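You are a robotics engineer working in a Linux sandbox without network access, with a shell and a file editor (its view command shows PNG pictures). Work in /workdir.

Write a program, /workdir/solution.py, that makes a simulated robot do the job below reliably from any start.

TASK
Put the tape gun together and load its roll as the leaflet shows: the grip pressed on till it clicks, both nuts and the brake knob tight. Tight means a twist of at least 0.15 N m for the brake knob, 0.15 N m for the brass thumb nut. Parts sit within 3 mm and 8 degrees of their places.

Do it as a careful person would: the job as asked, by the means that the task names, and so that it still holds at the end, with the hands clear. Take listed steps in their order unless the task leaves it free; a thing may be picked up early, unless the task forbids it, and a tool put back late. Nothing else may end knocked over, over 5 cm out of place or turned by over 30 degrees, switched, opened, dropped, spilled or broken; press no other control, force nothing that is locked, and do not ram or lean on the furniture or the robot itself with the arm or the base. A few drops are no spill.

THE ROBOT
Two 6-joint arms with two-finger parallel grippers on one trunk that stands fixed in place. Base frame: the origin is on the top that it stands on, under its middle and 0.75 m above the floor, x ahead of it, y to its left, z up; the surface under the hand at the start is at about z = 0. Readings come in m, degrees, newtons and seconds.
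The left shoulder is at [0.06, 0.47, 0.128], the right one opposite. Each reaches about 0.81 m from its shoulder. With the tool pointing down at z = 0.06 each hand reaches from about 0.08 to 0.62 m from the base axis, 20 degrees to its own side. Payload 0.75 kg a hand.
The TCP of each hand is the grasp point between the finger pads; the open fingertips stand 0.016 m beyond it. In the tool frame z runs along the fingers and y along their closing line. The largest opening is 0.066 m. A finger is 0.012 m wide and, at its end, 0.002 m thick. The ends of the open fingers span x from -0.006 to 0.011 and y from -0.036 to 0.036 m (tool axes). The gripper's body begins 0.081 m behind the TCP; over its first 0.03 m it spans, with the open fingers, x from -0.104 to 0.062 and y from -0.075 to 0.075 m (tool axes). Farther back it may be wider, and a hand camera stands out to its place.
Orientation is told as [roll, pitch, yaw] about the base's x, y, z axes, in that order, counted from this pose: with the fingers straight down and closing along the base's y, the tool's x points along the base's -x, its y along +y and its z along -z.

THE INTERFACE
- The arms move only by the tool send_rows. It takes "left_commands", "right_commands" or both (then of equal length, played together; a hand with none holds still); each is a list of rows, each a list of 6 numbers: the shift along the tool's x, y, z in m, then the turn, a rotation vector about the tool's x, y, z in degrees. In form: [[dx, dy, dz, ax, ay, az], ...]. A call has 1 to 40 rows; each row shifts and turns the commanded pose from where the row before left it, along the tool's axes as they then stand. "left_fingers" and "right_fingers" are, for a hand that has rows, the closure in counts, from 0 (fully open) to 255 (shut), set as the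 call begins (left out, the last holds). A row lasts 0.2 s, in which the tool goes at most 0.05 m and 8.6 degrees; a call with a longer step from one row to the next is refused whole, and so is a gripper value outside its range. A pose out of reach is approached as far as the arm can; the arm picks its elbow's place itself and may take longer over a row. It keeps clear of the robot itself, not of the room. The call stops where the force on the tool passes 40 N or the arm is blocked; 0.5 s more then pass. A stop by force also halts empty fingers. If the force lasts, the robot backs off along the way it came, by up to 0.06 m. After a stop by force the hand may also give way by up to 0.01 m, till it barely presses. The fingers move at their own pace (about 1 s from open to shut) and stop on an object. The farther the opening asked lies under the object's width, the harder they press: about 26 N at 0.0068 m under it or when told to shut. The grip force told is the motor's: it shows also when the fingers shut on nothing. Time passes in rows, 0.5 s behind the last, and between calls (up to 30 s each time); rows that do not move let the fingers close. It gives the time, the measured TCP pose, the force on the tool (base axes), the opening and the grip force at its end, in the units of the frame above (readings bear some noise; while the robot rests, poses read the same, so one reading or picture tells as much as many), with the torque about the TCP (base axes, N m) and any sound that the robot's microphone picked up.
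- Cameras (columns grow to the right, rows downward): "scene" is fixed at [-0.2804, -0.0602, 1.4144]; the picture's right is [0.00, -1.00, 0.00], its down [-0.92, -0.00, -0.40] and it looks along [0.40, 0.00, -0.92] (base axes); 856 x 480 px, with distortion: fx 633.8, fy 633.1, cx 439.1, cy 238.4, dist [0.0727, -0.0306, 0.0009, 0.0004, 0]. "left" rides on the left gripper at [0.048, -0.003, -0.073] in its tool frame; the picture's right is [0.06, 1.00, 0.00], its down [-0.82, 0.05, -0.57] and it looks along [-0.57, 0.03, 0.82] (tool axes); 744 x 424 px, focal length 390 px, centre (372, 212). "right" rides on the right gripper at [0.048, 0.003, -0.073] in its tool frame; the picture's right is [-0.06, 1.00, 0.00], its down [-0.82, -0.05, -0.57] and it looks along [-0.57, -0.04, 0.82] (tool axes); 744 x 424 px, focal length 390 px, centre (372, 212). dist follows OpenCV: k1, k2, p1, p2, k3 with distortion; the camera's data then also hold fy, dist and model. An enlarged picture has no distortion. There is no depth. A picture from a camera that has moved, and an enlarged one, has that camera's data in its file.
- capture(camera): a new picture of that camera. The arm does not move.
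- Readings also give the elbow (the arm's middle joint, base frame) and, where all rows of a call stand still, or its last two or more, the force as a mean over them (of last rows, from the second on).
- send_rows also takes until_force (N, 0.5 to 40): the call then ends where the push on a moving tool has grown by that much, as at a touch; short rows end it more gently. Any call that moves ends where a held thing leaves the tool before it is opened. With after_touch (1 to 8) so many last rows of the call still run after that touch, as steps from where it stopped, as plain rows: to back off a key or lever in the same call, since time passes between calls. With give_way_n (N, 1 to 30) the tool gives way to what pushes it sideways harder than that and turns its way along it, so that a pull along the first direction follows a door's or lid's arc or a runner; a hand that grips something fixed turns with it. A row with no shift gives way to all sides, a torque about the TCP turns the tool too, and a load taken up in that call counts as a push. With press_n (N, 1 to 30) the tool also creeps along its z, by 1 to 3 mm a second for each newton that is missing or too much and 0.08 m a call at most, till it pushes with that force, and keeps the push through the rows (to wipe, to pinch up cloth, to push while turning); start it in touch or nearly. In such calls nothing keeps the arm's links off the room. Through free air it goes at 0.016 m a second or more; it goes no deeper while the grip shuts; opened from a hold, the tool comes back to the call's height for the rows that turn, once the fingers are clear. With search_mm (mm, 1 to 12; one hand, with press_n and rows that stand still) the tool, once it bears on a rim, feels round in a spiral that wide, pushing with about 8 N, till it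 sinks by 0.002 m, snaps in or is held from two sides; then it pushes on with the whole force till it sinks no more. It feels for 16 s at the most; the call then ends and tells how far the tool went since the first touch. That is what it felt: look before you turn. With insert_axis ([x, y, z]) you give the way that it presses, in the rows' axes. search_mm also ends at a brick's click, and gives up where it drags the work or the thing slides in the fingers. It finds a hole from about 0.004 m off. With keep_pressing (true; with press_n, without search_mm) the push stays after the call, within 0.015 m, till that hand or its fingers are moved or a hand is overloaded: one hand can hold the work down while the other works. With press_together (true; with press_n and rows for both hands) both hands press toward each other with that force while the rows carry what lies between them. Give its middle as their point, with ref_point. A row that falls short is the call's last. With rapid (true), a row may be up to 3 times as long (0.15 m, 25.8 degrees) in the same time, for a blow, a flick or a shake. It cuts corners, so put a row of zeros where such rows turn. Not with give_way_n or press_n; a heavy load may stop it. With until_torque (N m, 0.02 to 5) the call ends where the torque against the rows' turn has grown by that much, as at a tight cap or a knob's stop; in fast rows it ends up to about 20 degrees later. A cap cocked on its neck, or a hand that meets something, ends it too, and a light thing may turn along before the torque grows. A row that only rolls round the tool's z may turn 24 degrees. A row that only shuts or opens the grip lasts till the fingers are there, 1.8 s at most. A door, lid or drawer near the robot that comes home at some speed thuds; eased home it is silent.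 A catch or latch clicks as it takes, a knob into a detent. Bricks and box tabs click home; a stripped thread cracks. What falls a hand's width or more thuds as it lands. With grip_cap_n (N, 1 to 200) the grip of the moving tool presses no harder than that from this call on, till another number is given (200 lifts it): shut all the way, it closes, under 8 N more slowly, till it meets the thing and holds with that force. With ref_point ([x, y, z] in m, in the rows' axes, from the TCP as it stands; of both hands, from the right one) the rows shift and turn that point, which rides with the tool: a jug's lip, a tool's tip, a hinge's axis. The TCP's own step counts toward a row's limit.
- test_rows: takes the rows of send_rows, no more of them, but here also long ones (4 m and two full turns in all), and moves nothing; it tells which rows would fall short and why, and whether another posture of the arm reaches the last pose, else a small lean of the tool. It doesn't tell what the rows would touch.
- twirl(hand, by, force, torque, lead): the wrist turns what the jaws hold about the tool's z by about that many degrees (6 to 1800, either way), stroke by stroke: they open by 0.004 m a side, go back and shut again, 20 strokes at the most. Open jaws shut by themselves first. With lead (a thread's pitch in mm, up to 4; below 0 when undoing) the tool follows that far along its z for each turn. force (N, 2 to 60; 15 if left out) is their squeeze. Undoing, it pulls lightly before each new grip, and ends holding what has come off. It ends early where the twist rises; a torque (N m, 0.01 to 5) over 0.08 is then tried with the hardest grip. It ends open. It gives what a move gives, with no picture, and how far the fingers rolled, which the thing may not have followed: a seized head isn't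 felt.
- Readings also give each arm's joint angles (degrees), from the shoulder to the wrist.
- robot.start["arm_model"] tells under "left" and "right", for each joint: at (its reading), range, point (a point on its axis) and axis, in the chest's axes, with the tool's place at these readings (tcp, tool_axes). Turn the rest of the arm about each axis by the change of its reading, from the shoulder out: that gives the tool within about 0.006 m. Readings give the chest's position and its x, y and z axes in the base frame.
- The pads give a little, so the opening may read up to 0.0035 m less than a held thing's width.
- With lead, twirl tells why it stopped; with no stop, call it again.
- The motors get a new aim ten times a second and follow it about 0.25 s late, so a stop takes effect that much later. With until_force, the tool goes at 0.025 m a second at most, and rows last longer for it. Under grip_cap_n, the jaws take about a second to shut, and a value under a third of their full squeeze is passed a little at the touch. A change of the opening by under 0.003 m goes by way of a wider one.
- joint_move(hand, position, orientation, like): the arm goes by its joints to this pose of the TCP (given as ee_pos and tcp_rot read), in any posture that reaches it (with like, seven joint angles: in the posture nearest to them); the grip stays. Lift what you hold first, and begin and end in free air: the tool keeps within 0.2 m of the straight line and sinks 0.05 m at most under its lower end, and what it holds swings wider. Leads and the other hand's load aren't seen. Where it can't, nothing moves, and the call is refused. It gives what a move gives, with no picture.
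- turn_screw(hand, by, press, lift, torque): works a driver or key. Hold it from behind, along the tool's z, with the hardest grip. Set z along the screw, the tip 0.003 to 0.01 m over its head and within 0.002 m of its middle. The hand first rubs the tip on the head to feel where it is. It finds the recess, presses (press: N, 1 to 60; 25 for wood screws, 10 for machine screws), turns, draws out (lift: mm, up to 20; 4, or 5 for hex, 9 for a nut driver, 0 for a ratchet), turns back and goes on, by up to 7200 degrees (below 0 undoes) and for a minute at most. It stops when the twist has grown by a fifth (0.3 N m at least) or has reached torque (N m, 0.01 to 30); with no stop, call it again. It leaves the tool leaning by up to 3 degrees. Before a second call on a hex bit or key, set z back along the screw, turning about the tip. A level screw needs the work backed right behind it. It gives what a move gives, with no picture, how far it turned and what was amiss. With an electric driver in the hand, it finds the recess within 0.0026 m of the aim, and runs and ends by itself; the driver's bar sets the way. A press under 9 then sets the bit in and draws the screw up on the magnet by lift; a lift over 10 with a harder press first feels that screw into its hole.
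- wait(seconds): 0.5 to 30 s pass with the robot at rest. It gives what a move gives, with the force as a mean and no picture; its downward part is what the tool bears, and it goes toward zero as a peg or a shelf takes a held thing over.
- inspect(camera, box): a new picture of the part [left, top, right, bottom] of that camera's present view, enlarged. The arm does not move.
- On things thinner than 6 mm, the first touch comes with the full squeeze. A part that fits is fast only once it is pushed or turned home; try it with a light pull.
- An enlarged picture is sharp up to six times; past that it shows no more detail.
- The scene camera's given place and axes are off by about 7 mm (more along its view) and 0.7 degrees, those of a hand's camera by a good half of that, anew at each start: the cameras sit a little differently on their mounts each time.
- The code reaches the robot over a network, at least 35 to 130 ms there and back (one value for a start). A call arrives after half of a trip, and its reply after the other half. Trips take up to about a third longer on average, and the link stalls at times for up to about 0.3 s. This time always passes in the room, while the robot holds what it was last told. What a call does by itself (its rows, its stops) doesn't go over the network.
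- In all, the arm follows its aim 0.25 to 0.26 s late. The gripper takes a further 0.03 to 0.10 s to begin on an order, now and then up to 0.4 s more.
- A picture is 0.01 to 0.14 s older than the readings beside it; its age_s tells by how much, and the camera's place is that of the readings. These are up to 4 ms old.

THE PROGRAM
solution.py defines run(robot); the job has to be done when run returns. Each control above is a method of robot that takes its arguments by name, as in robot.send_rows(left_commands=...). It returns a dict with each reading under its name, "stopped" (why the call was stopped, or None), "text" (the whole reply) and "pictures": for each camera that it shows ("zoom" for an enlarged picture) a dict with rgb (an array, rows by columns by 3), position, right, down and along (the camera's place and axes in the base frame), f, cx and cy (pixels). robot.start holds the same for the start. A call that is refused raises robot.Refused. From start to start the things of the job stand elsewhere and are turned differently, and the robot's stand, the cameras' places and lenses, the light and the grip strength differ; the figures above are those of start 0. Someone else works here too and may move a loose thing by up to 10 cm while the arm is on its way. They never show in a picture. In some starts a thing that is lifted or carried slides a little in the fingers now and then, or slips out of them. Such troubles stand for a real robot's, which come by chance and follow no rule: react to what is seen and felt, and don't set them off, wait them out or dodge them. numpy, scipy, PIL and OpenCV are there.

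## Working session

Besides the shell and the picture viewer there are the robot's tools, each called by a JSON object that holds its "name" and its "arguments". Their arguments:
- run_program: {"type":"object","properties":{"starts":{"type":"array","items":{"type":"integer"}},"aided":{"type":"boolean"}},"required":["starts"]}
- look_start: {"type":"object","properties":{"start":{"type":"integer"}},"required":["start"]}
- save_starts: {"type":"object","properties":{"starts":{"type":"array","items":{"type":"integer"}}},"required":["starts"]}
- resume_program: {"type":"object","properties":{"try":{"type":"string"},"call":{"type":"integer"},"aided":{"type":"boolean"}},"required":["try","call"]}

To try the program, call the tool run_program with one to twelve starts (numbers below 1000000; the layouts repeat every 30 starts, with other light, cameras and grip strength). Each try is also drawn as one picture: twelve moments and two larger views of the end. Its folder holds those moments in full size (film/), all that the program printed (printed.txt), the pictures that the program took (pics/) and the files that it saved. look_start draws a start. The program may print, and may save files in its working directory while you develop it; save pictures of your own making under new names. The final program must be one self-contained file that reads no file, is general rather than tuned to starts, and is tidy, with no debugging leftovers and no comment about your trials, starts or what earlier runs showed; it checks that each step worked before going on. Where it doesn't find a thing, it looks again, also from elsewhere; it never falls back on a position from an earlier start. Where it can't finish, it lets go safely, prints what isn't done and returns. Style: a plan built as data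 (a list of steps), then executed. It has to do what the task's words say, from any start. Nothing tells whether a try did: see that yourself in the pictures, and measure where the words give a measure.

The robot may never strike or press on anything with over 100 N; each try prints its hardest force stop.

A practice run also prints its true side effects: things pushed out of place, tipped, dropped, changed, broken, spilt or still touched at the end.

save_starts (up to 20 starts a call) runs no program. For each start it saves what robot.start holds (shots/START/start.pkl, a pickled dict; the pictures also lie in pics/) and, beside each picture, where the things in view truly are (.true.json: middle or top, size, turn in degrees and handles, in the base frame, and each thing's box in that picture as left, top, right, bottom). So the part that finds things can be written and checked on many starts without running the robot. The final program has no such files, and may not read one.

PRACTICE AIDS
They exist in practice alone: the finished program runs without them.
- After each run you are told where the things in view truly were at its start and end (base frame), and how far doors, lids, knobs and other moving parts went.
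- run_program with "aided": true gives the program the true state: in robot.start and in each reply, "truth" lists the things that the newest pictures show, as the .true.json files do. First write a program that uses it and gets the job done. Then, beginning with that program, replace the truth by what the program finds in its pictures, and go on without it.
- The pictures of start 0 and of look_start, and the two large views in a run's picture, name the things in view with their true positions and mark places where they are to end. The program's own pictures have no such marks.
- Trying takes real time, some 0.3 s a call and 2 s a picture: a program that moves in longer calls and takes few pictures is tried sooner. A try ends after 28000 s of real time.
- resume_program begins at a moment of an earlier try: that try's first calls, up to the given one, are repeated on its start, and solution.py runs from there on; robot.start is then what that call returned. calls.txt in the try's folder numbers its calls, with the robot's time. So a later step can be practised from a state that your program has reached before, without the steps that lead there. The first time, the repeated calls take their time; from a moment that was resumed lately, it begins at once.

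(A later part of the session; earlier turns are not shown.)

```bash
cd /workdir; ls; ls dev dev/src dev/x runs | head -150; wc -l dev/src/*.py
```

```text
dev
pics
runs
shots
solution.py
start0
dev:
build.py
chk.py
core.py
exbase.py
fitfinger.py
fitfinger2.py
fitframe.py
fitframe2.py
fitkin.py
fitshape.py
geo.py
hooks.py
lg.sh
lint.py
ov.py
raw.py
rawc.py
sheet.py
slides.py
slides2.py
src
src_v1
src_v2
src_v3
src_v4
src_v5
src_v5b
stat.py
sub.py
t_guise.py
t_hand.py
t_pick.py
viz.py
x

dev/src:
a_geometry.py
b_shapes.py
c_world.py
d_arm.py
e_job.py
f_plan.py

dev/x:
flip1.py
flip2.py
hold.py
pop.py
stop.py
t1.py
t2.py

runs:
003_start4
004_start4
005_start4
006_start4
007_start17
007_start24
007_start9
008_start17
009_start4
010_start17
010_start2
011_start4
011_start9
012_start17
012_start4
013_start4
014_start4
015_start0
017_start1
017_start15
017_start24
017_start5
018_start24
019_start24
020_start30
020_start31
020_start32
020_start33
020_start34
020_start35
020_start36
020_start37
020_start38
020_start39
020_start40
020_start41
021_start24
022_start24
023_start42
023_start43
023_start44
023_start45
023_start46
023_start47
023_start48
023_start49
023_start50
023_start51
023_start52
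023_start53
024_start42
025_start42
025_start43
025_start44
025_start45
025_start46
025_start47
025_start48
025_start49
025_start50
025_start51
025_start52
025_start53
026_start42
027_start24
028_start54
028_start55
028_start56
028_start57
028_start58
028_start59
028_start60
028_start61
028_start62
028_start63
028_start64
028_start65
029_start59
030_start54
031_start66
031_start67
031_start68
031_start69
031_start70
031_start71
031_start72
031_start73
031_start74
031_start75
031_start76
031_start77
  148 dev/src/a_geometry.py
  310 dev/src/b_shapes.py
  364 dev/src/c_world.py
  198 dev/src/d_arm.py
  745 dev/src/e_job.py
   57 dev/src/f_plan.py
 1822 total
```

```bash
cd /workdir; cat dev/src/e_job.py | head -520
```

```text
# ------------------------------------------------------------------ parts

@dataclass
class Part:
    """A part's seat on the frame, the heights at which it meets an edge of its post, and its thread's pitch (mm)."""
    seat: tuple
    edges: tuple
    pitch: float = 0
    clicks: bool = False

    def drop(self, edge=0):
        """How far it goes down from an edge."""
        return (self.edges[edge] - self.seat[2]) * MM


@dataclass
class Hold:
    """How a shape is gripped (mm, degrees): its width there, the fingertips' height above its bottom, the
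    hand's turn from the shape's, the spot gripped and how far along the tool's x that spot lies."""
    width: float
    tips: float
    yaw: float = 0
    spot: tuple = (0, 0)
    along: float = TIP_X / MM

    def grasps(self, leaning=False):
        """The poses that the tool may have in the shape's frame."""
        turns = [about_y(PICK_LEAN)] if leaning else [about_z(self.yaw * DEG), about_z(self.yaw * DEG + np.pi)]
        return [shift(*np.multiply([*self.spot, self.tips], MM)) @ turn @ shift(self.along * MM, 0, TIP_Z) @ DOWN
                for turn in turns]


PARTS = {
    "grip": Part((135.5, 5, HANDLE_TOP), (PEG_TOP,), clicks=True),
    "guide roller": Part((*INNER_POST, PLATE_TOP), (STUD_TOP, SHOULDER_TOP)),
    "press roller": Part((*MIDDLE_POST, PLATE_TOP), (PIN_TOP, SHOULDER_TOP)),
    "wiper": Part((-5, -113, PLATE_TOP), (STUD_TOP, SHOULDER_TOP)),
    "side bar": Part((*MIDDLE_POST, SHOULDER_TOP), (STUD_TOP,)),
    "first nut": Part((*INNER_POST, SHOULDER_TOP + 6), (STUD_TOP,), pitch=1),
    "second nut": Part((*CORNER_POST, SHOULDER_TOP + 6), (STUD_TOP,), pitch=1),
    "washer": Part((0, 0, PLATE_TOP), (AXLE_TOP,)),
    "hub": Part((0, 0, 7.8), (AXLE_TOP,)),
    "roll": Part((0, 0, 10.8), (AXLE_TOP,)),
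    "disc": Part((0, 0, 60.8), (AXLE_TOP,)),
    "spring": Part((0, 0, 70.8), (AXLE_TOP,)),
    "knob": Part((0, 0, 83), (AXLE_TOP,), pitch=1.25),
}
HOLDS = {
    "grip": Hold(34, 3.5, along=-19),
    "guide roller": Hold(18, 32),
    "press roller": Hold(32, 32),
    "wiper": Hold(16.5, 32, yaw=90),
    "side bar": Hold(24.3, 1, yaw=34.6),
    "nut": Hold(24, 1.2, along=0),
    "washer": Hold(40, 0.3),
    "hub": Hold(22, 43.5),
    "roll": Hold(17, 33, spot=(0, 46.5)),
    "disc": Hold(24, 4.5),
    "spring": Hold(14, 3),
    "knob": Hold(32, 3, yaw=90, along=0),
    "nut upside down": Hold(24, 3.3, spot=(-1.5, 0)),
    "nut on its side": Hold(24, 8.5, spot=(-2, 0)),
    "knob upside down": Hold(33, 3.5, spot=(-2, 0)),
    "knob on its side": Hold(34.5, 12, spot=(-2.5, 0)),
    "spring on its side": Hold(14, 3.5),
    "guide roller on its side": Hold(18, 5.5, spot=(16, 0)),
    "press roller on its side": Hold(32, 11, spot=(16, 0)),
}

# A fallen part is taken with the hand leaning one way and set down with it leaning the other way.
PICK_LEAN, TURN_OVER = 32 * DEG, -78 * DEG
LEANING_RISE = 0.13
TRUNK = np.vstack([np.c_[circle(0.06), np.full(48, z)] for z in np.arange(0.02, 0.3, 0.04)])

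# The fingertips on the grip: in its middle to press it on, and at its end, leaning out of the
# other hand's way, to hold the frame down.
FINGERTIPS = shift(z=TIP_Z) @ DOWN @ shift(x=-TIP_X)
GRIP_MIDDLE = shift(0.1355, 0.005, 0.032) @ FINGERTIPS
GRIP_END = shift(0.17, 0.005, 0.034) @ about_y(32 * DEG) @ FINGERTIPS
CLOSE_VIEWS = (0.18, -10, 15), (0.2, -55, 10), (0.22, 25, 25)
SEARCH_SPOTS = [(x, y) for y in (-0.36, -0.22, -0.07, 0.07, 0.22, 0.36) for x in (0.2, 0.34)] + [(0.04, -0.24), (0.04, 0.24)]
NUDGES = np.array([(0, 0), (0, 0), (1, 0), (-0.5, 0.9), (-0.5, -0.9), (-1.3, 0), (0.7, 1.2), (0.7, -1.2)]) * MM
TIGHT = 0.15           # N m
HOLD_DOWN = 18         # N
STROKE_END = 150 * DEG
TURNING_TIPS = 3.3 * MM


def nearer_hand(y):
    return "left" if y > 0 else "right"


def symmetries(name):
    return np.arange(0, 359 * DEG, shape_of(name).period or 15 * DEG)


def seats(name):
    """The part's possible poses on the frame."""
    return [shift(*np.multiply(PARTS[name].seat, MM)) @ about_z(turn) for turn in symmetries(name)]


def doubt(name, across, up, tilt, turn):
    """Standard deviations of a part's pose; the turn of a round part is never in question."""
    return sigmas(across, up, tilt, turn if shape_of(name).period else 0)


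def hold_of(name):
    return HOLDS[kind_of(name)]


def above_tips(name):
    """How far the part stands up between the fingers that hold it."""
    return shape_of(name).height - hold_of(name).tips * MM


def finger_points(opening):
    """Points on both fingers, in the tool's frame."""
    return np.array([(x, side * (opening / 2 / MM + y), 16 - up) for side in (-1, 1) for up in range(0, 61, 6)
                     for x in np.linspace(-1.7 - 0.354 * up, 8.4 + 0.2 * up, 4)
                     for y in (0.098 * up, 1.7 + 0.44 * up)]) * MM


# -------------------------------------------------------------------- job

class Job:
    def __init__(self, robot):
        self.world, self.arms, self.sounds = World(), {}, []
        for hand in HANDS:
            self.arms[hand] = Arm(robot, self.world, hand, self.arms, self.sounds)
        self.staying = set()      # hands that are parked or hold the frame
        self.disturbed = set()    # kinds of parts that may have fallen over
        self.last_seen, self.origin, self.failed_grips = {}, {}, []

    # ---- getting about

    def held_by(self, hand):
        return [name for name in self.world.things if self.world.parent(name) == hand]

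    def outline(self, name):
        return moved(self.world.place(name), shape_of(name).points)

    def obstacles(self, but=None):
        """Points on all things that no hand holds."""
        return np.vstack([np.zeros((0, 3))] + [self.outline(name) for name in self.world.things
                                               if name != but and self.world.parent(name) not in HANDS])

    def floor(self, hand, goal, start=None):
        """The least height of the tool at which it and its load pass over what stands on the way."""
        tool = self.arms[hand].tool()
        start = (tool if start is None else start)[:2, 3]
        own = np.vstack([moved(tool, finger_points(FULL_OPENING)), *map(self.outline, self.held_by(hand))]) - tool[:3, 3]
        radius = 0.17 if max(lean(tool), lean(goal)) > 28 * DEG else np.hypot(*own.T[:2]).max() + 10 * MM
        way, points = goal[:2, 3] - start, self.obstacles()
        share = np.clip((points[:, :2] - start) @ way / (way @ way + 1e-9), 0, 1)
        apart = np.linalg.norm(points[:, :2] - start - share[:, None] * way, axis=1)
        return points[apart < radius, 2].max(initial=25 * MM) + 10 * MM - own[:, 2].min()

    def go(self, hand, goal, opening=None):
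        self.park(OTHER[hand])
        self.staying.discard(hand)
        self.arms[hand].travel(goal, self.floor(hand, goal), opening)

    def park(self, hand):
        if hand not in self.staying:
            goal = shift(0.22, 0.36 * SIDE[hand], 0.24) @ DOWN
            self.arms[hand].travel(goal, self.floor(hand, goal))
            self.staying.add(hand)

    def look_at(self, hand, point, away, yaw=0, pitch=20):
        """Takes a picture of a point from so far away, leaning toward the shoulder as far as the reach asks."""
        mount = self.world.mount(hand, self.world.mean)
        tool = about_z(yaw * DEG) @ about_y(pitch * DEG) @ DOWN
        tool = shift(*point - (tool @ mount @ shift(z=away))[:3, 3]) @ tool
        axis = np.cross((0, 0, 1), shoulder(hand) - point)
        for slant in np.arange(0, 45, 4) * DEG:
            goal = turned_about(point, slant * axis / np.linalg.norm(axis)) @ tool
            goal = at_height(goal, max(goal[2, 3], self.floor(hand, goal, goal) + SAG))
            if within_reach(hand, goal, elbow=42) and (goal[0, 3] > 0.12 or abs(goal[1, 3]) > 0.16):
                self.go(hand, goal, FULL_OPENING)
                return self.arms[hand].view()
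        return None

    def views(self, hand, point, viewpoints):
        """Pictures of a point, one after the other, from those viewpoints that the arm reaches."""
        return filter(None, (self.look_at(hand, point, *viewpoint) for viewpoint in viewpoints))

    # ---- finding things

    def assembly(self):
        return ["frame"] + [name for name in self.world.things if self.world.parent(name) == "frame"]

    def frame_middle(self):
        return (self.world.place("frame") @ shift(0.05, -0.05))[:3, 3]

    def calibrate(self, hand):
        """Learns the arm's and its camera's errors from the fingers and from views of the frame."""
        world, seen, fingers = self.world, 0, False
        for viewpoint in ((0.33, 0, 15), (0.27, 25, 0), (0.24, -25, 25), (0.25, -70, 10), (0.2, -30, 0),
                          (0.2, 15, 15), (0.3, -45, 20), (0.3, 10, 10), (0.24, -10, 5)):
            known = "frame" in world.things
            middle = self.frame_middle() if known else np.array([0.28, 0, 0])
            view = self.look_at(hand, middle, *viewpoint)
            if view is None:
                continue
            fingers |= bool(world.track(view, [hand], reach=6 if fingers else 30, share=0.85))
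            if known:
                seen += bool(world.find(view, ["frame"], "frame", 0.06, 10 * DEG))
            else:
                seen += bool(world.discover(view, ["frame"], shift(*middle), 0.18))
            if seen >= 6 and fingers:
                break
        if seen < 4 or not fingers:
            raise Trouble(f"the {hand} camera does not find the frame")

    def survey(self, hand):
        """Looks over this hand's side of the bench for the parts."""
        middle = np.array([0.28, 0.26 * SIDE[hand], 0.008])
        self.scan(self.look_at(hand, middle, 0.33, 0, 25), shift(*middle), 0.17)

    def scan(self, view, around, span, sought=None):
        """Forgets the loose parts that a picture fails to show, and looks in it for all that are missing."""
        world = self.world
        for name in [name for name in world.things if name != "frame" and world.parent(name) is None]:
            if distance(world.place(name), around) < span:
                fit = world.fit(view, [name], 8)
                if fit.visible[name] > 25 and not fit.shows(name, 0.5):
                    self.forget(name)
        for name in PARTS:
            if not self.guise(name) and (name == sought or kind_of(name) not in self.disturbed):
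                world.discover(view, self.likely_guises(name), around, span)

    def likely_guises(self, name):
        return guises(name) if kind_of(name) in self.disturbed else [name]

    def guise(self, name):
        """The name under which a part is known, if it is."""
        return next((guise for guise in guises(name) if guise in self.world.things), None)

    def forget(self, name):
        self.last_seen[part_of(name)] = self.world.place(name)
        del self.world.things[name]

    def lose(self, name, why):
        """Forgets where a part is, so that it will be searched for, and returns the trouble."""
        self.forget(name)
        return Trouble(f"the {part_of(name)} {why}")

    def search(self, name):
        """Looks for a part on its post, round where it was last seen, then all over the bench."""
        last, spots = self.last_seen.get(name), SEARCH_SPOTS
        if last is not None:
            if distance(last, self.world.place("frame") @ seats(name)[0]) < 0.03 and self.search_post(name):
                return
            spots = [last[:2, 3]] + sorted(spots, key=lambda spot: np.linalg.norm(spot - last[:2, 3]))
        for away, yaw in ((0.27, 0), (0.22, -50)):
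            for x, y in spots:
                view = self.look_at(nearer_hand(y), np.array([x, y, BOARD_TOP]), away, yaw, 25)
                if view:
                    self.scan(view, shift(x, y, BOARD_TOP), 0.14, name)
                if self.guise(name) and self.identify(name):
                    return
        self.disturbed.add(kind_of(name))
        raise Trouble(f"the {name} is nowhere to be seen")

    def identify(self, name):
        """Looks at a part from close by till two pictures agree on how it lies; else forgets it.
        That shows best at a slant, but for the spring from straight above."""
        world, verdicts, pitch = self.world, [], 33 if name == "spring" else -5
        spot = world.place(self.guise(name))[:3, 3]
        for view in self.views(nearer_hand(spot[1]), spot, [(0.17, yaw, pitch) for yaw in (0, -50, 40, -95, -25)]):
            verdicts.append(world.discover(view, self.likely_guises(name), levelled(world.place(self.guise(name))), 0.02))
            if verdicts[-1] and verdicts[-1] in verdicts[:-1]:
                return True
            if verdicts == [None] * 3:
                break
        del world.things[self.guise(name)]
        return False

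    def search_post(self, name):
        """Looks from several sides whether a part is anywhere along its post."""
        world, seat, shape = self.world, seats(name)[0], shape_of(name)
        point = (world.place("frame") @ seat @ shift(z=shape.height / 2))[:3, 3]
        for view in self.views("left", point, CLOSE_VIEWS):
            self.sight_frame(view)
            for height in np.arange(0, PARTS[name].drop(), 4 * MM):
                world.put(name, "frame", shift(z=height) @ seat, doubt(name, 0.6, 2, 1, 20 if PARTS[name].pitch else 2))
                back = inverse(world.camera("left")) @ world.place(name)
                if view.painted(back, shape.paint, np.zeros((1, 3)))[0] and world.track(view, [name], share=0.7):
                    return True
            del world.things[name]
        return False

    def sight_frame(self, view):
        """Takes in the frame, which a touch may have shifted, and what is on it. Returns what shows."""
        self.world.loosen("frame", sigmas(0.7, 0, 0, 0.4))
        return self.world.follow(view, self.assembly(), sigmas(3.5, 0, 0, 2))

    def seek_frame(self, view):
        """The same for a frame that may have been moved a long way."""
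        shown = self.sight_frame(view)
        if "frame" in shown:
            return shown
        self.world.loosen("frame", sigmas(40, 0, 0, 10))
        anchors = [name for name in ("grip", "frame") if name in self.assembly()]
        return next(filter(None, (self.world.find(view, self.assembly(), name, 0.12, 45 * DEG) for name in anchors)), [])

    def locate_frame(self):
        for hand in [hand for hand in HANDS if not self.held_by(hand)]:
            views = self.views(hand, self.frame_middle(), ((0.27, 0, 20), (0.33, -35, 15), (0.33, 20, 10)))
            if any(map(self.seek_frame, views)):
                return
        raise Trouble("the frame is nowhere to be seen")

    def in_place(self, name, screwed_down):
        """Whether the part, as last seen, sits on its seat or, not yet screwed down, on its thread."""
        part, local = PARTS[name], self.world.local(name)
        off = local[:3, 3] - np.multiply(part.seat, MM)
        highest = part.drop() if part.pitch and not screwed_down else 2.5 * MM
        return np.linalg.norm(off[:2]) < 2.5 * MM and -3 * MM < off[2] < highest and lean(local) < 5 * DEG

    def check(self, hand, name, screwed_down=False):
        """Sees that a mounted part is in place, if need be from several sides."""
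        point = (self.world.place(name) @ shift(z=shape_of(name).height / 2))[:3, 3]
        seen = False
        for shown in chain([self.sight_frame(self.arms[hand].view())],
                           map(self.seek_frame, self.views(hand, point, CLOSE_VIEWS))):
            seen |= name in shown
            if name in shown and self.in_place(name, screwed_down):
                return
        raise Trouble(f"the {name} is off its seat") if seen else self.lose(name, "does not show on the frame")

    # ---- choosing a grip

    def possible(self, hand, tool, name, rise):
        """Whether the arm reaches this pose and so far above it, and a leaning gripper's body has room there."""
        if lean(tool) > 20 * DEG:
            x, y, z = moved(inverse(tool), np.vstack([TRUNK, self.obstacles(name)])).T
            if ((x > -0.112) & (x < 0.07) & (np.abs(y) < 0.083) & (z < -0.073)).any():
                return False
            rise = LEANING_RISE
        return within_reach(hand, tool) and within_reach(hand, shift(z=rise) @ tool)

    def awkwardness(self, hand, tool, name, opening, rise):
        """The cost of a pose of the tool: infinite if impossible, high near other things or facing the window."""
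        if not self.possible(hand, tool, name, rise):
            return np.inf
        points, gap = moved(tool, finger_points(opening)), 1.0
        for other in self.world.things:
            if other != name and self.world.parent(other) not in HANDS:
                local = moved(inverse(self.world.place(other)), points)
                for planes in shape_of(other).solids:
                    beside = planes[np.abs(planes[:, 2]) < 0.5]
                    under = local[local[:, 2] < -planes[planes[:, 2].argmax(), 3] - 0.5 * MM]
                    gap = (under @ beside[:, :3].T + beside[:, 3]).max(1).min(initial=gap)
        body = moved(tool, np.array([(x, y, -0.081) for x in (-0.104, 0.062) for y in (-0.075, 0.075)]))
        near_leaflet = (body[:, 0] - 0.5 * body[:, 2]).max() - 0.40
        yaw = heading(tool) / DEG
        failures = sum(distance(tool, failed) < 0.015 and abs(wrapped(yaw - heading(failed) / DEG, 180)) < 40
                       for failed in self.failed_grips)
        return (abs(wrapped(yaw + 10, 360)) + 3 * max(0, 60 - abs(wrapped(yaw - 95, 360))) + 300 * failures
                + 60 * max(0, 8 - gap / MM) + 10 * max(0, near_leaflet / MM))

    def best_end(self, hand, name, grasp, ends, rise):
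        """The cheapest of these poses for a part held so: its cost and its index."""
        opening = (hold_of(name).width + 10) * MM
        costs = [self.awkwardness(hand, end @ grasp, name, opening, rise) for end in ends]
        return min(zip(costs, range(len(costs))), default=(np.inf, 0))

    def best_grip(self, name, ends, rise, leaning=False):
        """The cheapest way to take the part to one of these poses: cost, hand, the part's turn and the grasp."""
        starts = [levelled(self.world.place(name)) @ about_z(turn) for turn in symmetries(name)]
        options = []
        for hand in HANDS:
            for grasp in hold_of(name).grasps(leaning):
                cost, start = self.best_end(hand, name, grasp, starts, 0.04)
                options.append((cost + self.best_end(hand, name, grasp, ends, rise)[0],
                                hand, symmetries(name)[start], grasp))
        return min(options, key=lambda option: option[0])

    def turning_places(self, name):
        """Free poses between the boards and the robot at which a hand can lean either way."""
        others = self.obstacles(name)[:, :2]
        places = [upright((x, y * SIDE[hand], 0), yaw * DEG) for hand in HANDS for x in (0.08, 0.05) for y in (0.2, 0.24, 0.16)
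                  for yaw in range(-180, 180, 15) if np.linalg.norm(others - (x, y * SIDE[hand]), axis=1).min() > 0.05]
        return [place for place in places
                if all(self.possible(nearer_hand(place[1, 3]), place @ about_y(angle) @ FINGERTIPS, name, 0)
                       for angle in (PICK_LEAN, PICK_LEAN + TURN_OVER))]

    def spare_places(self, name):
        """Free poses on the bench, by the frame, that both hands reach; for a large part, where it came from."""
        if name != part_of(name):
            return self.turning_places(name)
        others = self.obstacles(name)[:, :2]

        def room(spot):
            reached = all(within_reach(hand, shift(*spot, 0.1) @ DOWN) for hand in HANDS)
            return reached * min(np.linalg.norm(others - spot, axis=1).min(), 0.07) - 0.1 * abs(spot[1])

        spots = [(x, y) for x in np.arange(0.17, 0.4, 0.01) for y in np.arange(-0.07, 0.075, 0.01)]
        spot = max(spots, key=room)
        place = upright((*spot, 0), heading(self.world.place("frame")))
        if room(spot) < shape_of(name).radius + 5 * MM:
            place = self.origin.get(name, place)
        return [place @ about_z(turn) for turn in symmetries(name)]

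    # ---- handling

    def pick(self, name, hand, turn, grasp):
        world, arm, hold = self.world, self.arms[hand], hold_of(name)
        opening, clear = min((hold.width + 12) * MM, FULL_OPENING), above_tips(name)
        world.put(name, None, world.place(name) @ about_z(turn), resting(name))

        def goal(rise=0.0):
            return shift(z=rise) @ levelled(world.place(name)) @ grasp

        def require(condition, why="is not where it was"):
            if not condition:
                self.failed_grips.append(goal())
                raise self.lose(name, why)

        self.go(hand, goal(clear + 0.04), FULL_OPENING)
        require(world.discover(arm.view(), [name], levelled(world.place(name)), 0.02, 15 * DEG))
        arm.approach(goal(clear + 0.012))
        require(name in world.track(arm.view(), [name, hand]))
        self.disturbed.add(kind_of(name))
        arm.set_fingers(opening)
        arm.approach(goal(clear + 0.006))
        arm.sink(goal(), 5 * MM, 8 * MM)
        require(world.track(arm.view(), [name]))
        arm.settle(goal(), across=0.8 * MM, up=1.2 * MM)
        if arm.miss(goal())[0][2] > -3 * MM:
            arm.set_fingers(0)
        require(self.grips(hand, name), "was missed by the fingers")
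        self.origin.setdefault(name, levelled(world.place(name)))
        local = inverse(arm.tool()) @ world.place(name)
        local = shift(y=-moved(local, np.array([*hold.spot, hold.tips]) * MM)[1]) @ local
        world.put(name, hand, local, doubt(name, 0.8, 0.8, 1.2, 2))
        arm.lift(0.025)
        self.sight_load(hand, name)

    def grips(self, hand, name):
        return abs(self.arms[hand].opening / MM + 1.5 - hold_of(name).width) < 3.5

    def sight_load(self, hand, name):
        """Looks how the part lies in the fingers, and returns the picture. Coils blend with what shows
        behind them, so after the first look a spring is watched only for sliding down."""
        world, view, held = self.world, self.arms[hand].view(), self.grips(hand, name)
        if held and part_of(name) == "spring":
            world.follow(view, [name], doubt(name, 0, 3, 0, 0))
            world.put(name, hand, world.local(name), doubt(name, 0, 0.5, 0, 0))
            return view
        world.loosen(name, doubt(name, 0.3, 0.3, 0.5, 0.3))
        if not (held and world.follow(view, [name], doubt(name, 2, 3.5, 4, 3))):
            raise Trouble(f"the {part_of(name)} has slipped in the fingers")
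        return view

    def release(self, hand, name):
        arm = self.arms[hand]
        arm.play([shift(z=max(0, arm.push() - 5 * MM)) @ arm.aim])
        arm.set_fingers(arm.opening + 10 * MM)
        arm.lift(max(above_tips(name) + 0.02, self.floor(hand, arm.tool()) - arm.tool()[2, 3]), stride=0.02)
        arm.set_fingers(FULL_OPENING)

    def set_down(self, hand, name, ends):
        """Stands the held part on the bench."""
        arm, grasp = self.arms[hand], inverse(self.world.local(name))
        goal = ends[self.best_end(hand, name, grasp, ends, 0.02)[1]] @ grasp
        self.go(hand, shift(z=0.025) @ goal)
        arm.approach(shift(z=0.012) @ goal)
        arm.sink(goal, -2 * MM, 4 * MM)
        self.world.put(name, None, at_height(levelled(self.world.place(name)), ends[0][2, 3]), doubt(name, 1, 1.5, 1, 1))
        self.release(hand, name)

    def fetch(self, name, ends, rise, leaning=False):
        """Gets the part into a hand that can take it to one of the ends, if need be by way of a spare place."""
        cost, *way = self.best_grip(name, ends, rise, leaning)
        if cost == np.inf:
            spare = self.spare_places(name)
            cost, *way = self.best_grip(name, spare, 0.02)
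            if cost < np.inf:
                self.pick(name, *way)
                self.set_down(way[0], name, spare)
                cost, *way = self.best_grip(name, ends, rise, leaning)
        if cost == np.inf:
            raise Trouble(f"no hand can take the {part_of(name)} from where it lies")
        self.pick(name, *way)
        return way[0]

    def turn_over(self, name):
        """Gives a fallen part a quarter turn toward standing upright."""
        turned = about_y(TURN_OVER) @ shift(z=-shape_of(name).height / 2)
        turned = shift(z=-moved(turned, shape_of(name).points)[:, 2].min()) @ turned
        ends = [place @ turned for place in self.turning_places(name)]
        self.set_down(self.fetch(name, ends, 0, leaning=True), name, ends)
        self.forget(name)

    def retrieve(self, name):
        """Finds a part that has been lost from sight, and stands it up if it has fallen over."""
        for _ in range(4):
            if not self.guise(name):
                self.search(name)
            if self.guise(name) == name:
                return
            self.turn_over(self.guise(name))
        raise Trouble(f"the {name} does not stand up")

    # ---- putting a part on

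    def vantage(self, hand, goal):
        """A pose near the goal from which the frame shows past the fingers and their load."""
        world, arm, options = self.world, self.arms[hand], []
        for back in (0, 0.025, 0.05, 0.075, 0.1):
            tool = goal @ shift(x=back)
            tool = at_height(tool, max(tool[2, 3], self.floor(hand, tool, goal) + 0.01)) if back else tool
            if within_reach(hand, tool, elbow=25) or not back:
                world.read_tool[hand] = world.reading_for(hand, tool)
                edges = sum(world.visible_edges(arm.last_view, name, world.mean)[:, 9].sum() for name in self.assembly())
                world.read_tool[hand] = arm.read
                options.append((min(edges, 90) - 300 * back, tool))
        return max(options, key=lambda option: option[0])[1]
```

```bash
cd /workdir; sed -n 520,760p dev/src/e_job.py; cat dev/src/f_plan.py
```

```text
        return max(options, key=lambda option: option[0])[1]

    def carried(self, name, seat, rise=0.0):
        """The tool's pose with its load so far above this seat."""
        return shift(z=rise) @ self.world.place("frame") @ seat @ inverse(self.world.local(name))

    def bring_over(self, hand, name, seat):
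        """Takes the held part to just above its post."""
        arm, drop = self.arms[hand], PARTS[name].drop()
        self.go(hand, self.vantage(hand, self.carried(name, seat, drop + 0.03)))
        if not self.sight_frame(self.sight_load(hand, name)):
            raise Trouble("the frame is not where it was")
        above = self.carried(name, seat, drop + 0.025)
        if distance(arm.tool(), above) > 0.012:
            arm.approach(at_height(above, max(arm.tool()[2, 3], above[2, 3])))
        arm.approach(self.carried(name, seat, drop + 0.012))

    def ease_past(self, hand, name, seat, edge):
        """Lowers the held part past an edge so high above its seat; if it lands on it, tries close by."""
        arm, past = self.arms[hand], edge - (2 * MM if PARTS[name].pitch else min(5 * MM, edge / 2))
        for nudge in NUDGES:
            self.sight_frame(self.sight_load(hand, name))
            spot = shift(*nudge) @ seat
            if arm.miss(self.carried(name, spot, edge + 0.005))[0][2] < -2 * MM:
                arm.approach(self.carried(name, spot, edge + 0.005))
            arm.settle(self.carried(name, spot, edge + 0.004), across=0.5 * MM, up=2.2 * MM)
            hover = arm.aim
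            if arm.sink(self.carried(name, spot), past, 3 * MM) <= past + 0.7 * MM:
                return spot
            arm.play([shift(z=0.009) @ hover])
        raise Trouble(f"the {name} does not go onto its post")

    def lower(self, hand, name, seat):
        """Takes the part down its post, shaking it loose if it sticks. Returns its height above the seat."""
        arm, part = self.arms[hand], PARTS[name]
        for edge in range(len(part.edges)):
            spot = self.ease_past(hand, name, seat, part.drop(edge))
        goal = self.carried(name, spot)
        height = arm.sink(goal, 0.5 * MM, 2 * MM if part.pitch else 10 * MM)
        for _ in range(3):
            if height > 2.5 * MM and not (part.pitch or part.clicks):
                arm.shake(arm.steered(goal, max(0, arm.push())))
                height = arm.sink(goal, 0.5 * MM, 6 * MM)
        return height

    def latched(self):
        return [sound for sound in self.sounds if sound in ("snap", "click", "pop")][-1:] not in ([], ["pop"])

    def touch_grip(self, spot):
        """Sets the right hand's fingertips on the grip."""
        arm = self.arms["right"]
        self.go("right", shift(z=0.04) @ self.world.place("frame") @ spot, FULL_OPENING)
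        if "grip" not in self.sight_frame(arm.view()):
            raise Trouble("the grip does not show on the handle")
        top = self.world.place("frame") @ spot
        arm.set_fingers(10 * MM)
        arm.approach(shift(z=0.012) @ top)
        if abs(arm.sink(top, -6 * MM, 3 * MM)) > 5.5 * MM:
            raise Trouble("the fingers do not meet the grip")

    def press_grip(self):
        """Presses on the grip, unless it has clicked and not come loose since."""
        if self.latched():
            return
        arm = self.arms["right"]
        self.touch_grip(GRIP_MIDDLE)
        for force in (15, 25):
            if not self.latched():
                arm.send([STILL] * 8, press_n=force)
        arm.lift(0.035)
        arm.set_fingers(FULL_OPENING)
        if not self.latched():
            raise Trouble("the grip does not click")

    def mount(self, name):
        """Takes a part to its seat and lets go; one with a thread is only started on it. Returns the hand."""
        world, part = self.world, PARTS[name]
        ends = [world.place("frame") @ seat for seat in seats(name)]
        hand = self.fetch(name, ends, part.drop() + 0.02)
        arm = self.arms[hand]
        seat = seats(name)[self.best_end(hand, name, inverse(world.local(name)), ends, part.drop() + 0.015)[1]]
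        self.bring_over(hand, name, seat)
        height, held = self.lower(hand, name, seat), world.local(name)
        turn = STROKE_END - arm.wrist() if part.pitch else 0
        world.put(name, "frame", shift(z=height if part.pitch else 0) @ seat @ about_z(-turn), doubt(name, 0.6, 2, 1, 3))
        if turn:
            arm.play([arm.aim @ held @ about_z(-angle) @ inverse(held) for angle in np.arange(0, turn, 7.5 * DEG)])
        self.release(hand, name)
        return hand

    def fit(self, name):
        self.retrieve(name)
        hand = "left" if name in self.assembly() and self.in_place(name, screwed_down=False) else self.mount(name)
        if PARTS[name].clicks and not self.latched():
            self.press_grip()
            hand = "right"
        self.check(hand, name)

    # ---- tightening

    def hold_frame(self):
        """The right hand holds the frame down on the bench, so that it cannot turn along."""
        self.touch_grip(GRIP_END)
        self.arms["right"].bear_down(HOLD_DOWN)
        self.staying.add("right")

    def over(self, name, yaw, rise=0.0):
        """The tool's pose for turning a part, or so far above it."""
        return upright(self.world.place(name)[:3, 3], yaw) @ shift(z=TURNING_TIPS + TIP_Z + rise) @ DOWN

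    def take_anew(self, name, wrist):
        """The left hand lets go of the part, turns to about this angle of the wrist and grips it again."""
        world, arm, hold, period = self.world, self.arms["left"], hold_of(name), shape_of(name).period
        arm.set_fingers((hold.width + 13) * MM)
        world.loosen(name, doubt(name, 0.1, 0.7, 0.2, 3))
        self.sight_frame(arm.view())
        angle = wrist - arm.wrist()
        if period:
            angle += wrapped(heading(arm.tool()) - angle - heading(world.place(name)) - hold.yaw * DEG, period)
        arm.roll(angle)
        arm.settle(self.over(name, heading(arm.tool())), across=1.1 * MM, up=1.5 * MM, tries=6)
        arm.set_fingers(0)
        if not self.grips("left", name):
            raise Trouble(f"the {name} was missed by the fingers")

    def turn(self, name, angle, **options):
        """Turns the gripped part down its thread; tells whether the whole turn was made."""
        world = self.world
        loose = world.local(name)[2, 3] / MM - PARTS[name].seat[2] > 3
        turned = self.arms["left"].roll(angle, stride=(20 if loose else 8.5) * DEG, **options)
        parent, base = world.things[name]
        world.things[name] = parent, shift(z=-turned / (2 * np.pi) * PARTS[name].pitch * MM) @ base @ about_z(-turned)
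        if turned != angle:
            self.arms["right"].bear_down(HOLD_DOWN)
        return turned == angle

    def snug_up(self, name, friction):
        """Turns in small steps till the twist is ample or the fingers slip. Returns the greatest twist."""
        most = 0.0
        for _ in range(14):
            self.turn(name, 3 * DEG)
            twist = self.arms["left"].twist() - friction
            most = max(most, twist)
            if twist > 1.5 * TIGHT or twist < most - 0.07:
                break
        return most

    def screw_down(self, name):
        arm, free_twists, yaw = self.arms["left"], [0.05], heading(self.world.place("frame"))
        for _ in range(round(PARTS[name].drop() / MM / PARTS[name].pitch * 1.3) + 4):
            self.take_anew(name, -135 * DEG)
            if abs(wrapped(heading(self.world.place("frame")) - yaw)) > 8 * DEG:
                raise Trouble("the frame turns along")
            if self.turn(name, STROKE_END - arm.wrist(), until_torque=0.8 * TIGHT):
                free_twists.append(arm.twist())
                continue
            for _ in range(3):
                self.take_anew(name, -40 * DEG)
                twist = self.snug_up(name, np.median(free_twists))
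                if twist > 1.2 * TIGHT:
                    return
                if twist < 0.5 * TIGHT:
                    break
        raise Trouble(f"the {name} does not come tight")

    def tighten(self, name):
        """The left hand screws a part down while the right one keeps the frame from turning along."""
        arm = self.arms["left"]
        if name not in self.assembly():
            self.fit(name)
        self.hold_frame()
        self.go("left", self.over(name, -20 * DEG, 0.045), FULL_OPENING)
        if name not in self.sight_frame(arm.view()):
            raise self.lose(name, "does not show on its thread")
        arm.set_fingers((hold_of(name).width + 13) * MM)
        arm.approach(self.over(name, -20 * DEG, above_tips(name) + 0.008))
        arm.sink(self.over(name, -20 * DEG), 4 * MM, 6 * MM)
        self.screw_down(name)
        self.raise_hands()
        self.world.loosen(name, doubt(name, 0.1, 1, 0.2, 10))
        self.check("left", name, screwed_down=True)

    # ---- winding up

    def raise_hands(self):
        """Opens and lifts each hand that carries nothing."""
        for hand in ("left", "right"):
            arm = self.arms[hand]
            arm.ease_off()
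            for name in self.held_by(hand):
                if arm.opening < 3 * MM:
                    self.lose(name, "has slipped out")
            if not self.held_by(hand) and arm.read[2, 3] < 0.16:
                arm.set_fingers(arm.opening + 12 * MM)
                arm.lift(0.04)
                arm.set_fingers(FULL_OPENING)
                self.staying.discard(hand)

    def unload(self):
        for hand in HANDS:
            for name in self.held_by(hand):
                self.set_down(hand, name, self.spare_places(name))

    def recover(self):
        self.raise_hands()
        for arm in self.arms.values():
            arm.aim_known = False
        if "frame" in self.world.things:
            self.locate_frame()
        self.unload()

    def inspect(self, hand):
        """Looks the finished tape gun over."""
        self.press_grip()
        shown = set()
        for view in self.views(hand, self.frame_middle() + (0, 0, 0.04), ((0.24, 0, 15), (0.24, -50, 10))):
            shown.update(self.sight_frame(view))
        wrong = [name for name in PARTS if name in shown and not self.in_place(name, screwed_down=True)]
        if wrong or "frame" not in shown:
            raise Trouble(f"not in place: {', '.join(wrong) or 'frame'}")

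    def withdraw(self):
        self.raise_hands()
        self.unload()
        for hand in HANDS:
            self.park(hand)
# ------------------------------------------------------------------- plan

@dataclass
class Step:
    title: str
    action: object
    subject: str


PLAN = [
    Step("measure the right arm's errors", Job.calibrate, "right"),
    Step("look over the right side", Job.survey, "right"),
    Step("measure the left arm's errors", Job.calibrate, "left"),
    Step("look over the left side", Job.survey, "left"),
    Step("press the grip on", Job.fit, "grip"),
    Step("put the guide roller on", Job.fit, "guide roller"),
    Step("put the press roller on", Job.fit, "press roller"),
    Step("put the wiper on", Job.fit, "wiper"),
    Step("put the side bar on", Job.fit, "side bar"),
    Step("start the first nut", Job.fit, "first nut"),
    Step("tighten the first nut", Job.tighten, "first nut"),
    Step("start the second nut", Job.fit, "second nut"),
    Step("tighten the second nut", Job.tighten, "second nut"),
    Step("put the brake washer on", Job.fit, "washer"),
    Step("put the hub on", Job.fit, "hub"),
    Step("load the roll", Job.fit, "roll"),
    Step("put the retaining disc on", Job.fit, "disc"),
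    Step("put the brake spring on", Job.fit, "spring"),
    Step("start the brake knob", Job.fit, "knob"),
    Step("tighten the brake knob", Job.tighten, "knob"),
    Step("look the tape gun over", Job.inspect, "left"),
]
TRIES = 8


def carry_out(job, step, troubles):
    """Tries a step till it works; tells whether it did."""
    for attempt in range(TRIES):
        try:
            if attempt:
                job.recover()
            step.action(job, step.subject)
            return True
        except troubles as trouble:
            print(f"{step.title}: {trouble}")
    return False


def run(robot):
    job, troubles, remaining = Job(robot), (Trouble, robot.Refused), list(PLAN)
    while remaining and carry_out(job, remaining[0], troubles):
        remaining.pop(0)
    try:
        job.withdraw()
    except troubles as trouble:
        print(f"withdrawing the hands: {trouble}")
    print("Not done: " + "; ".join(step.title for step in remaining) if remaining else "The tape gun is together.")
```

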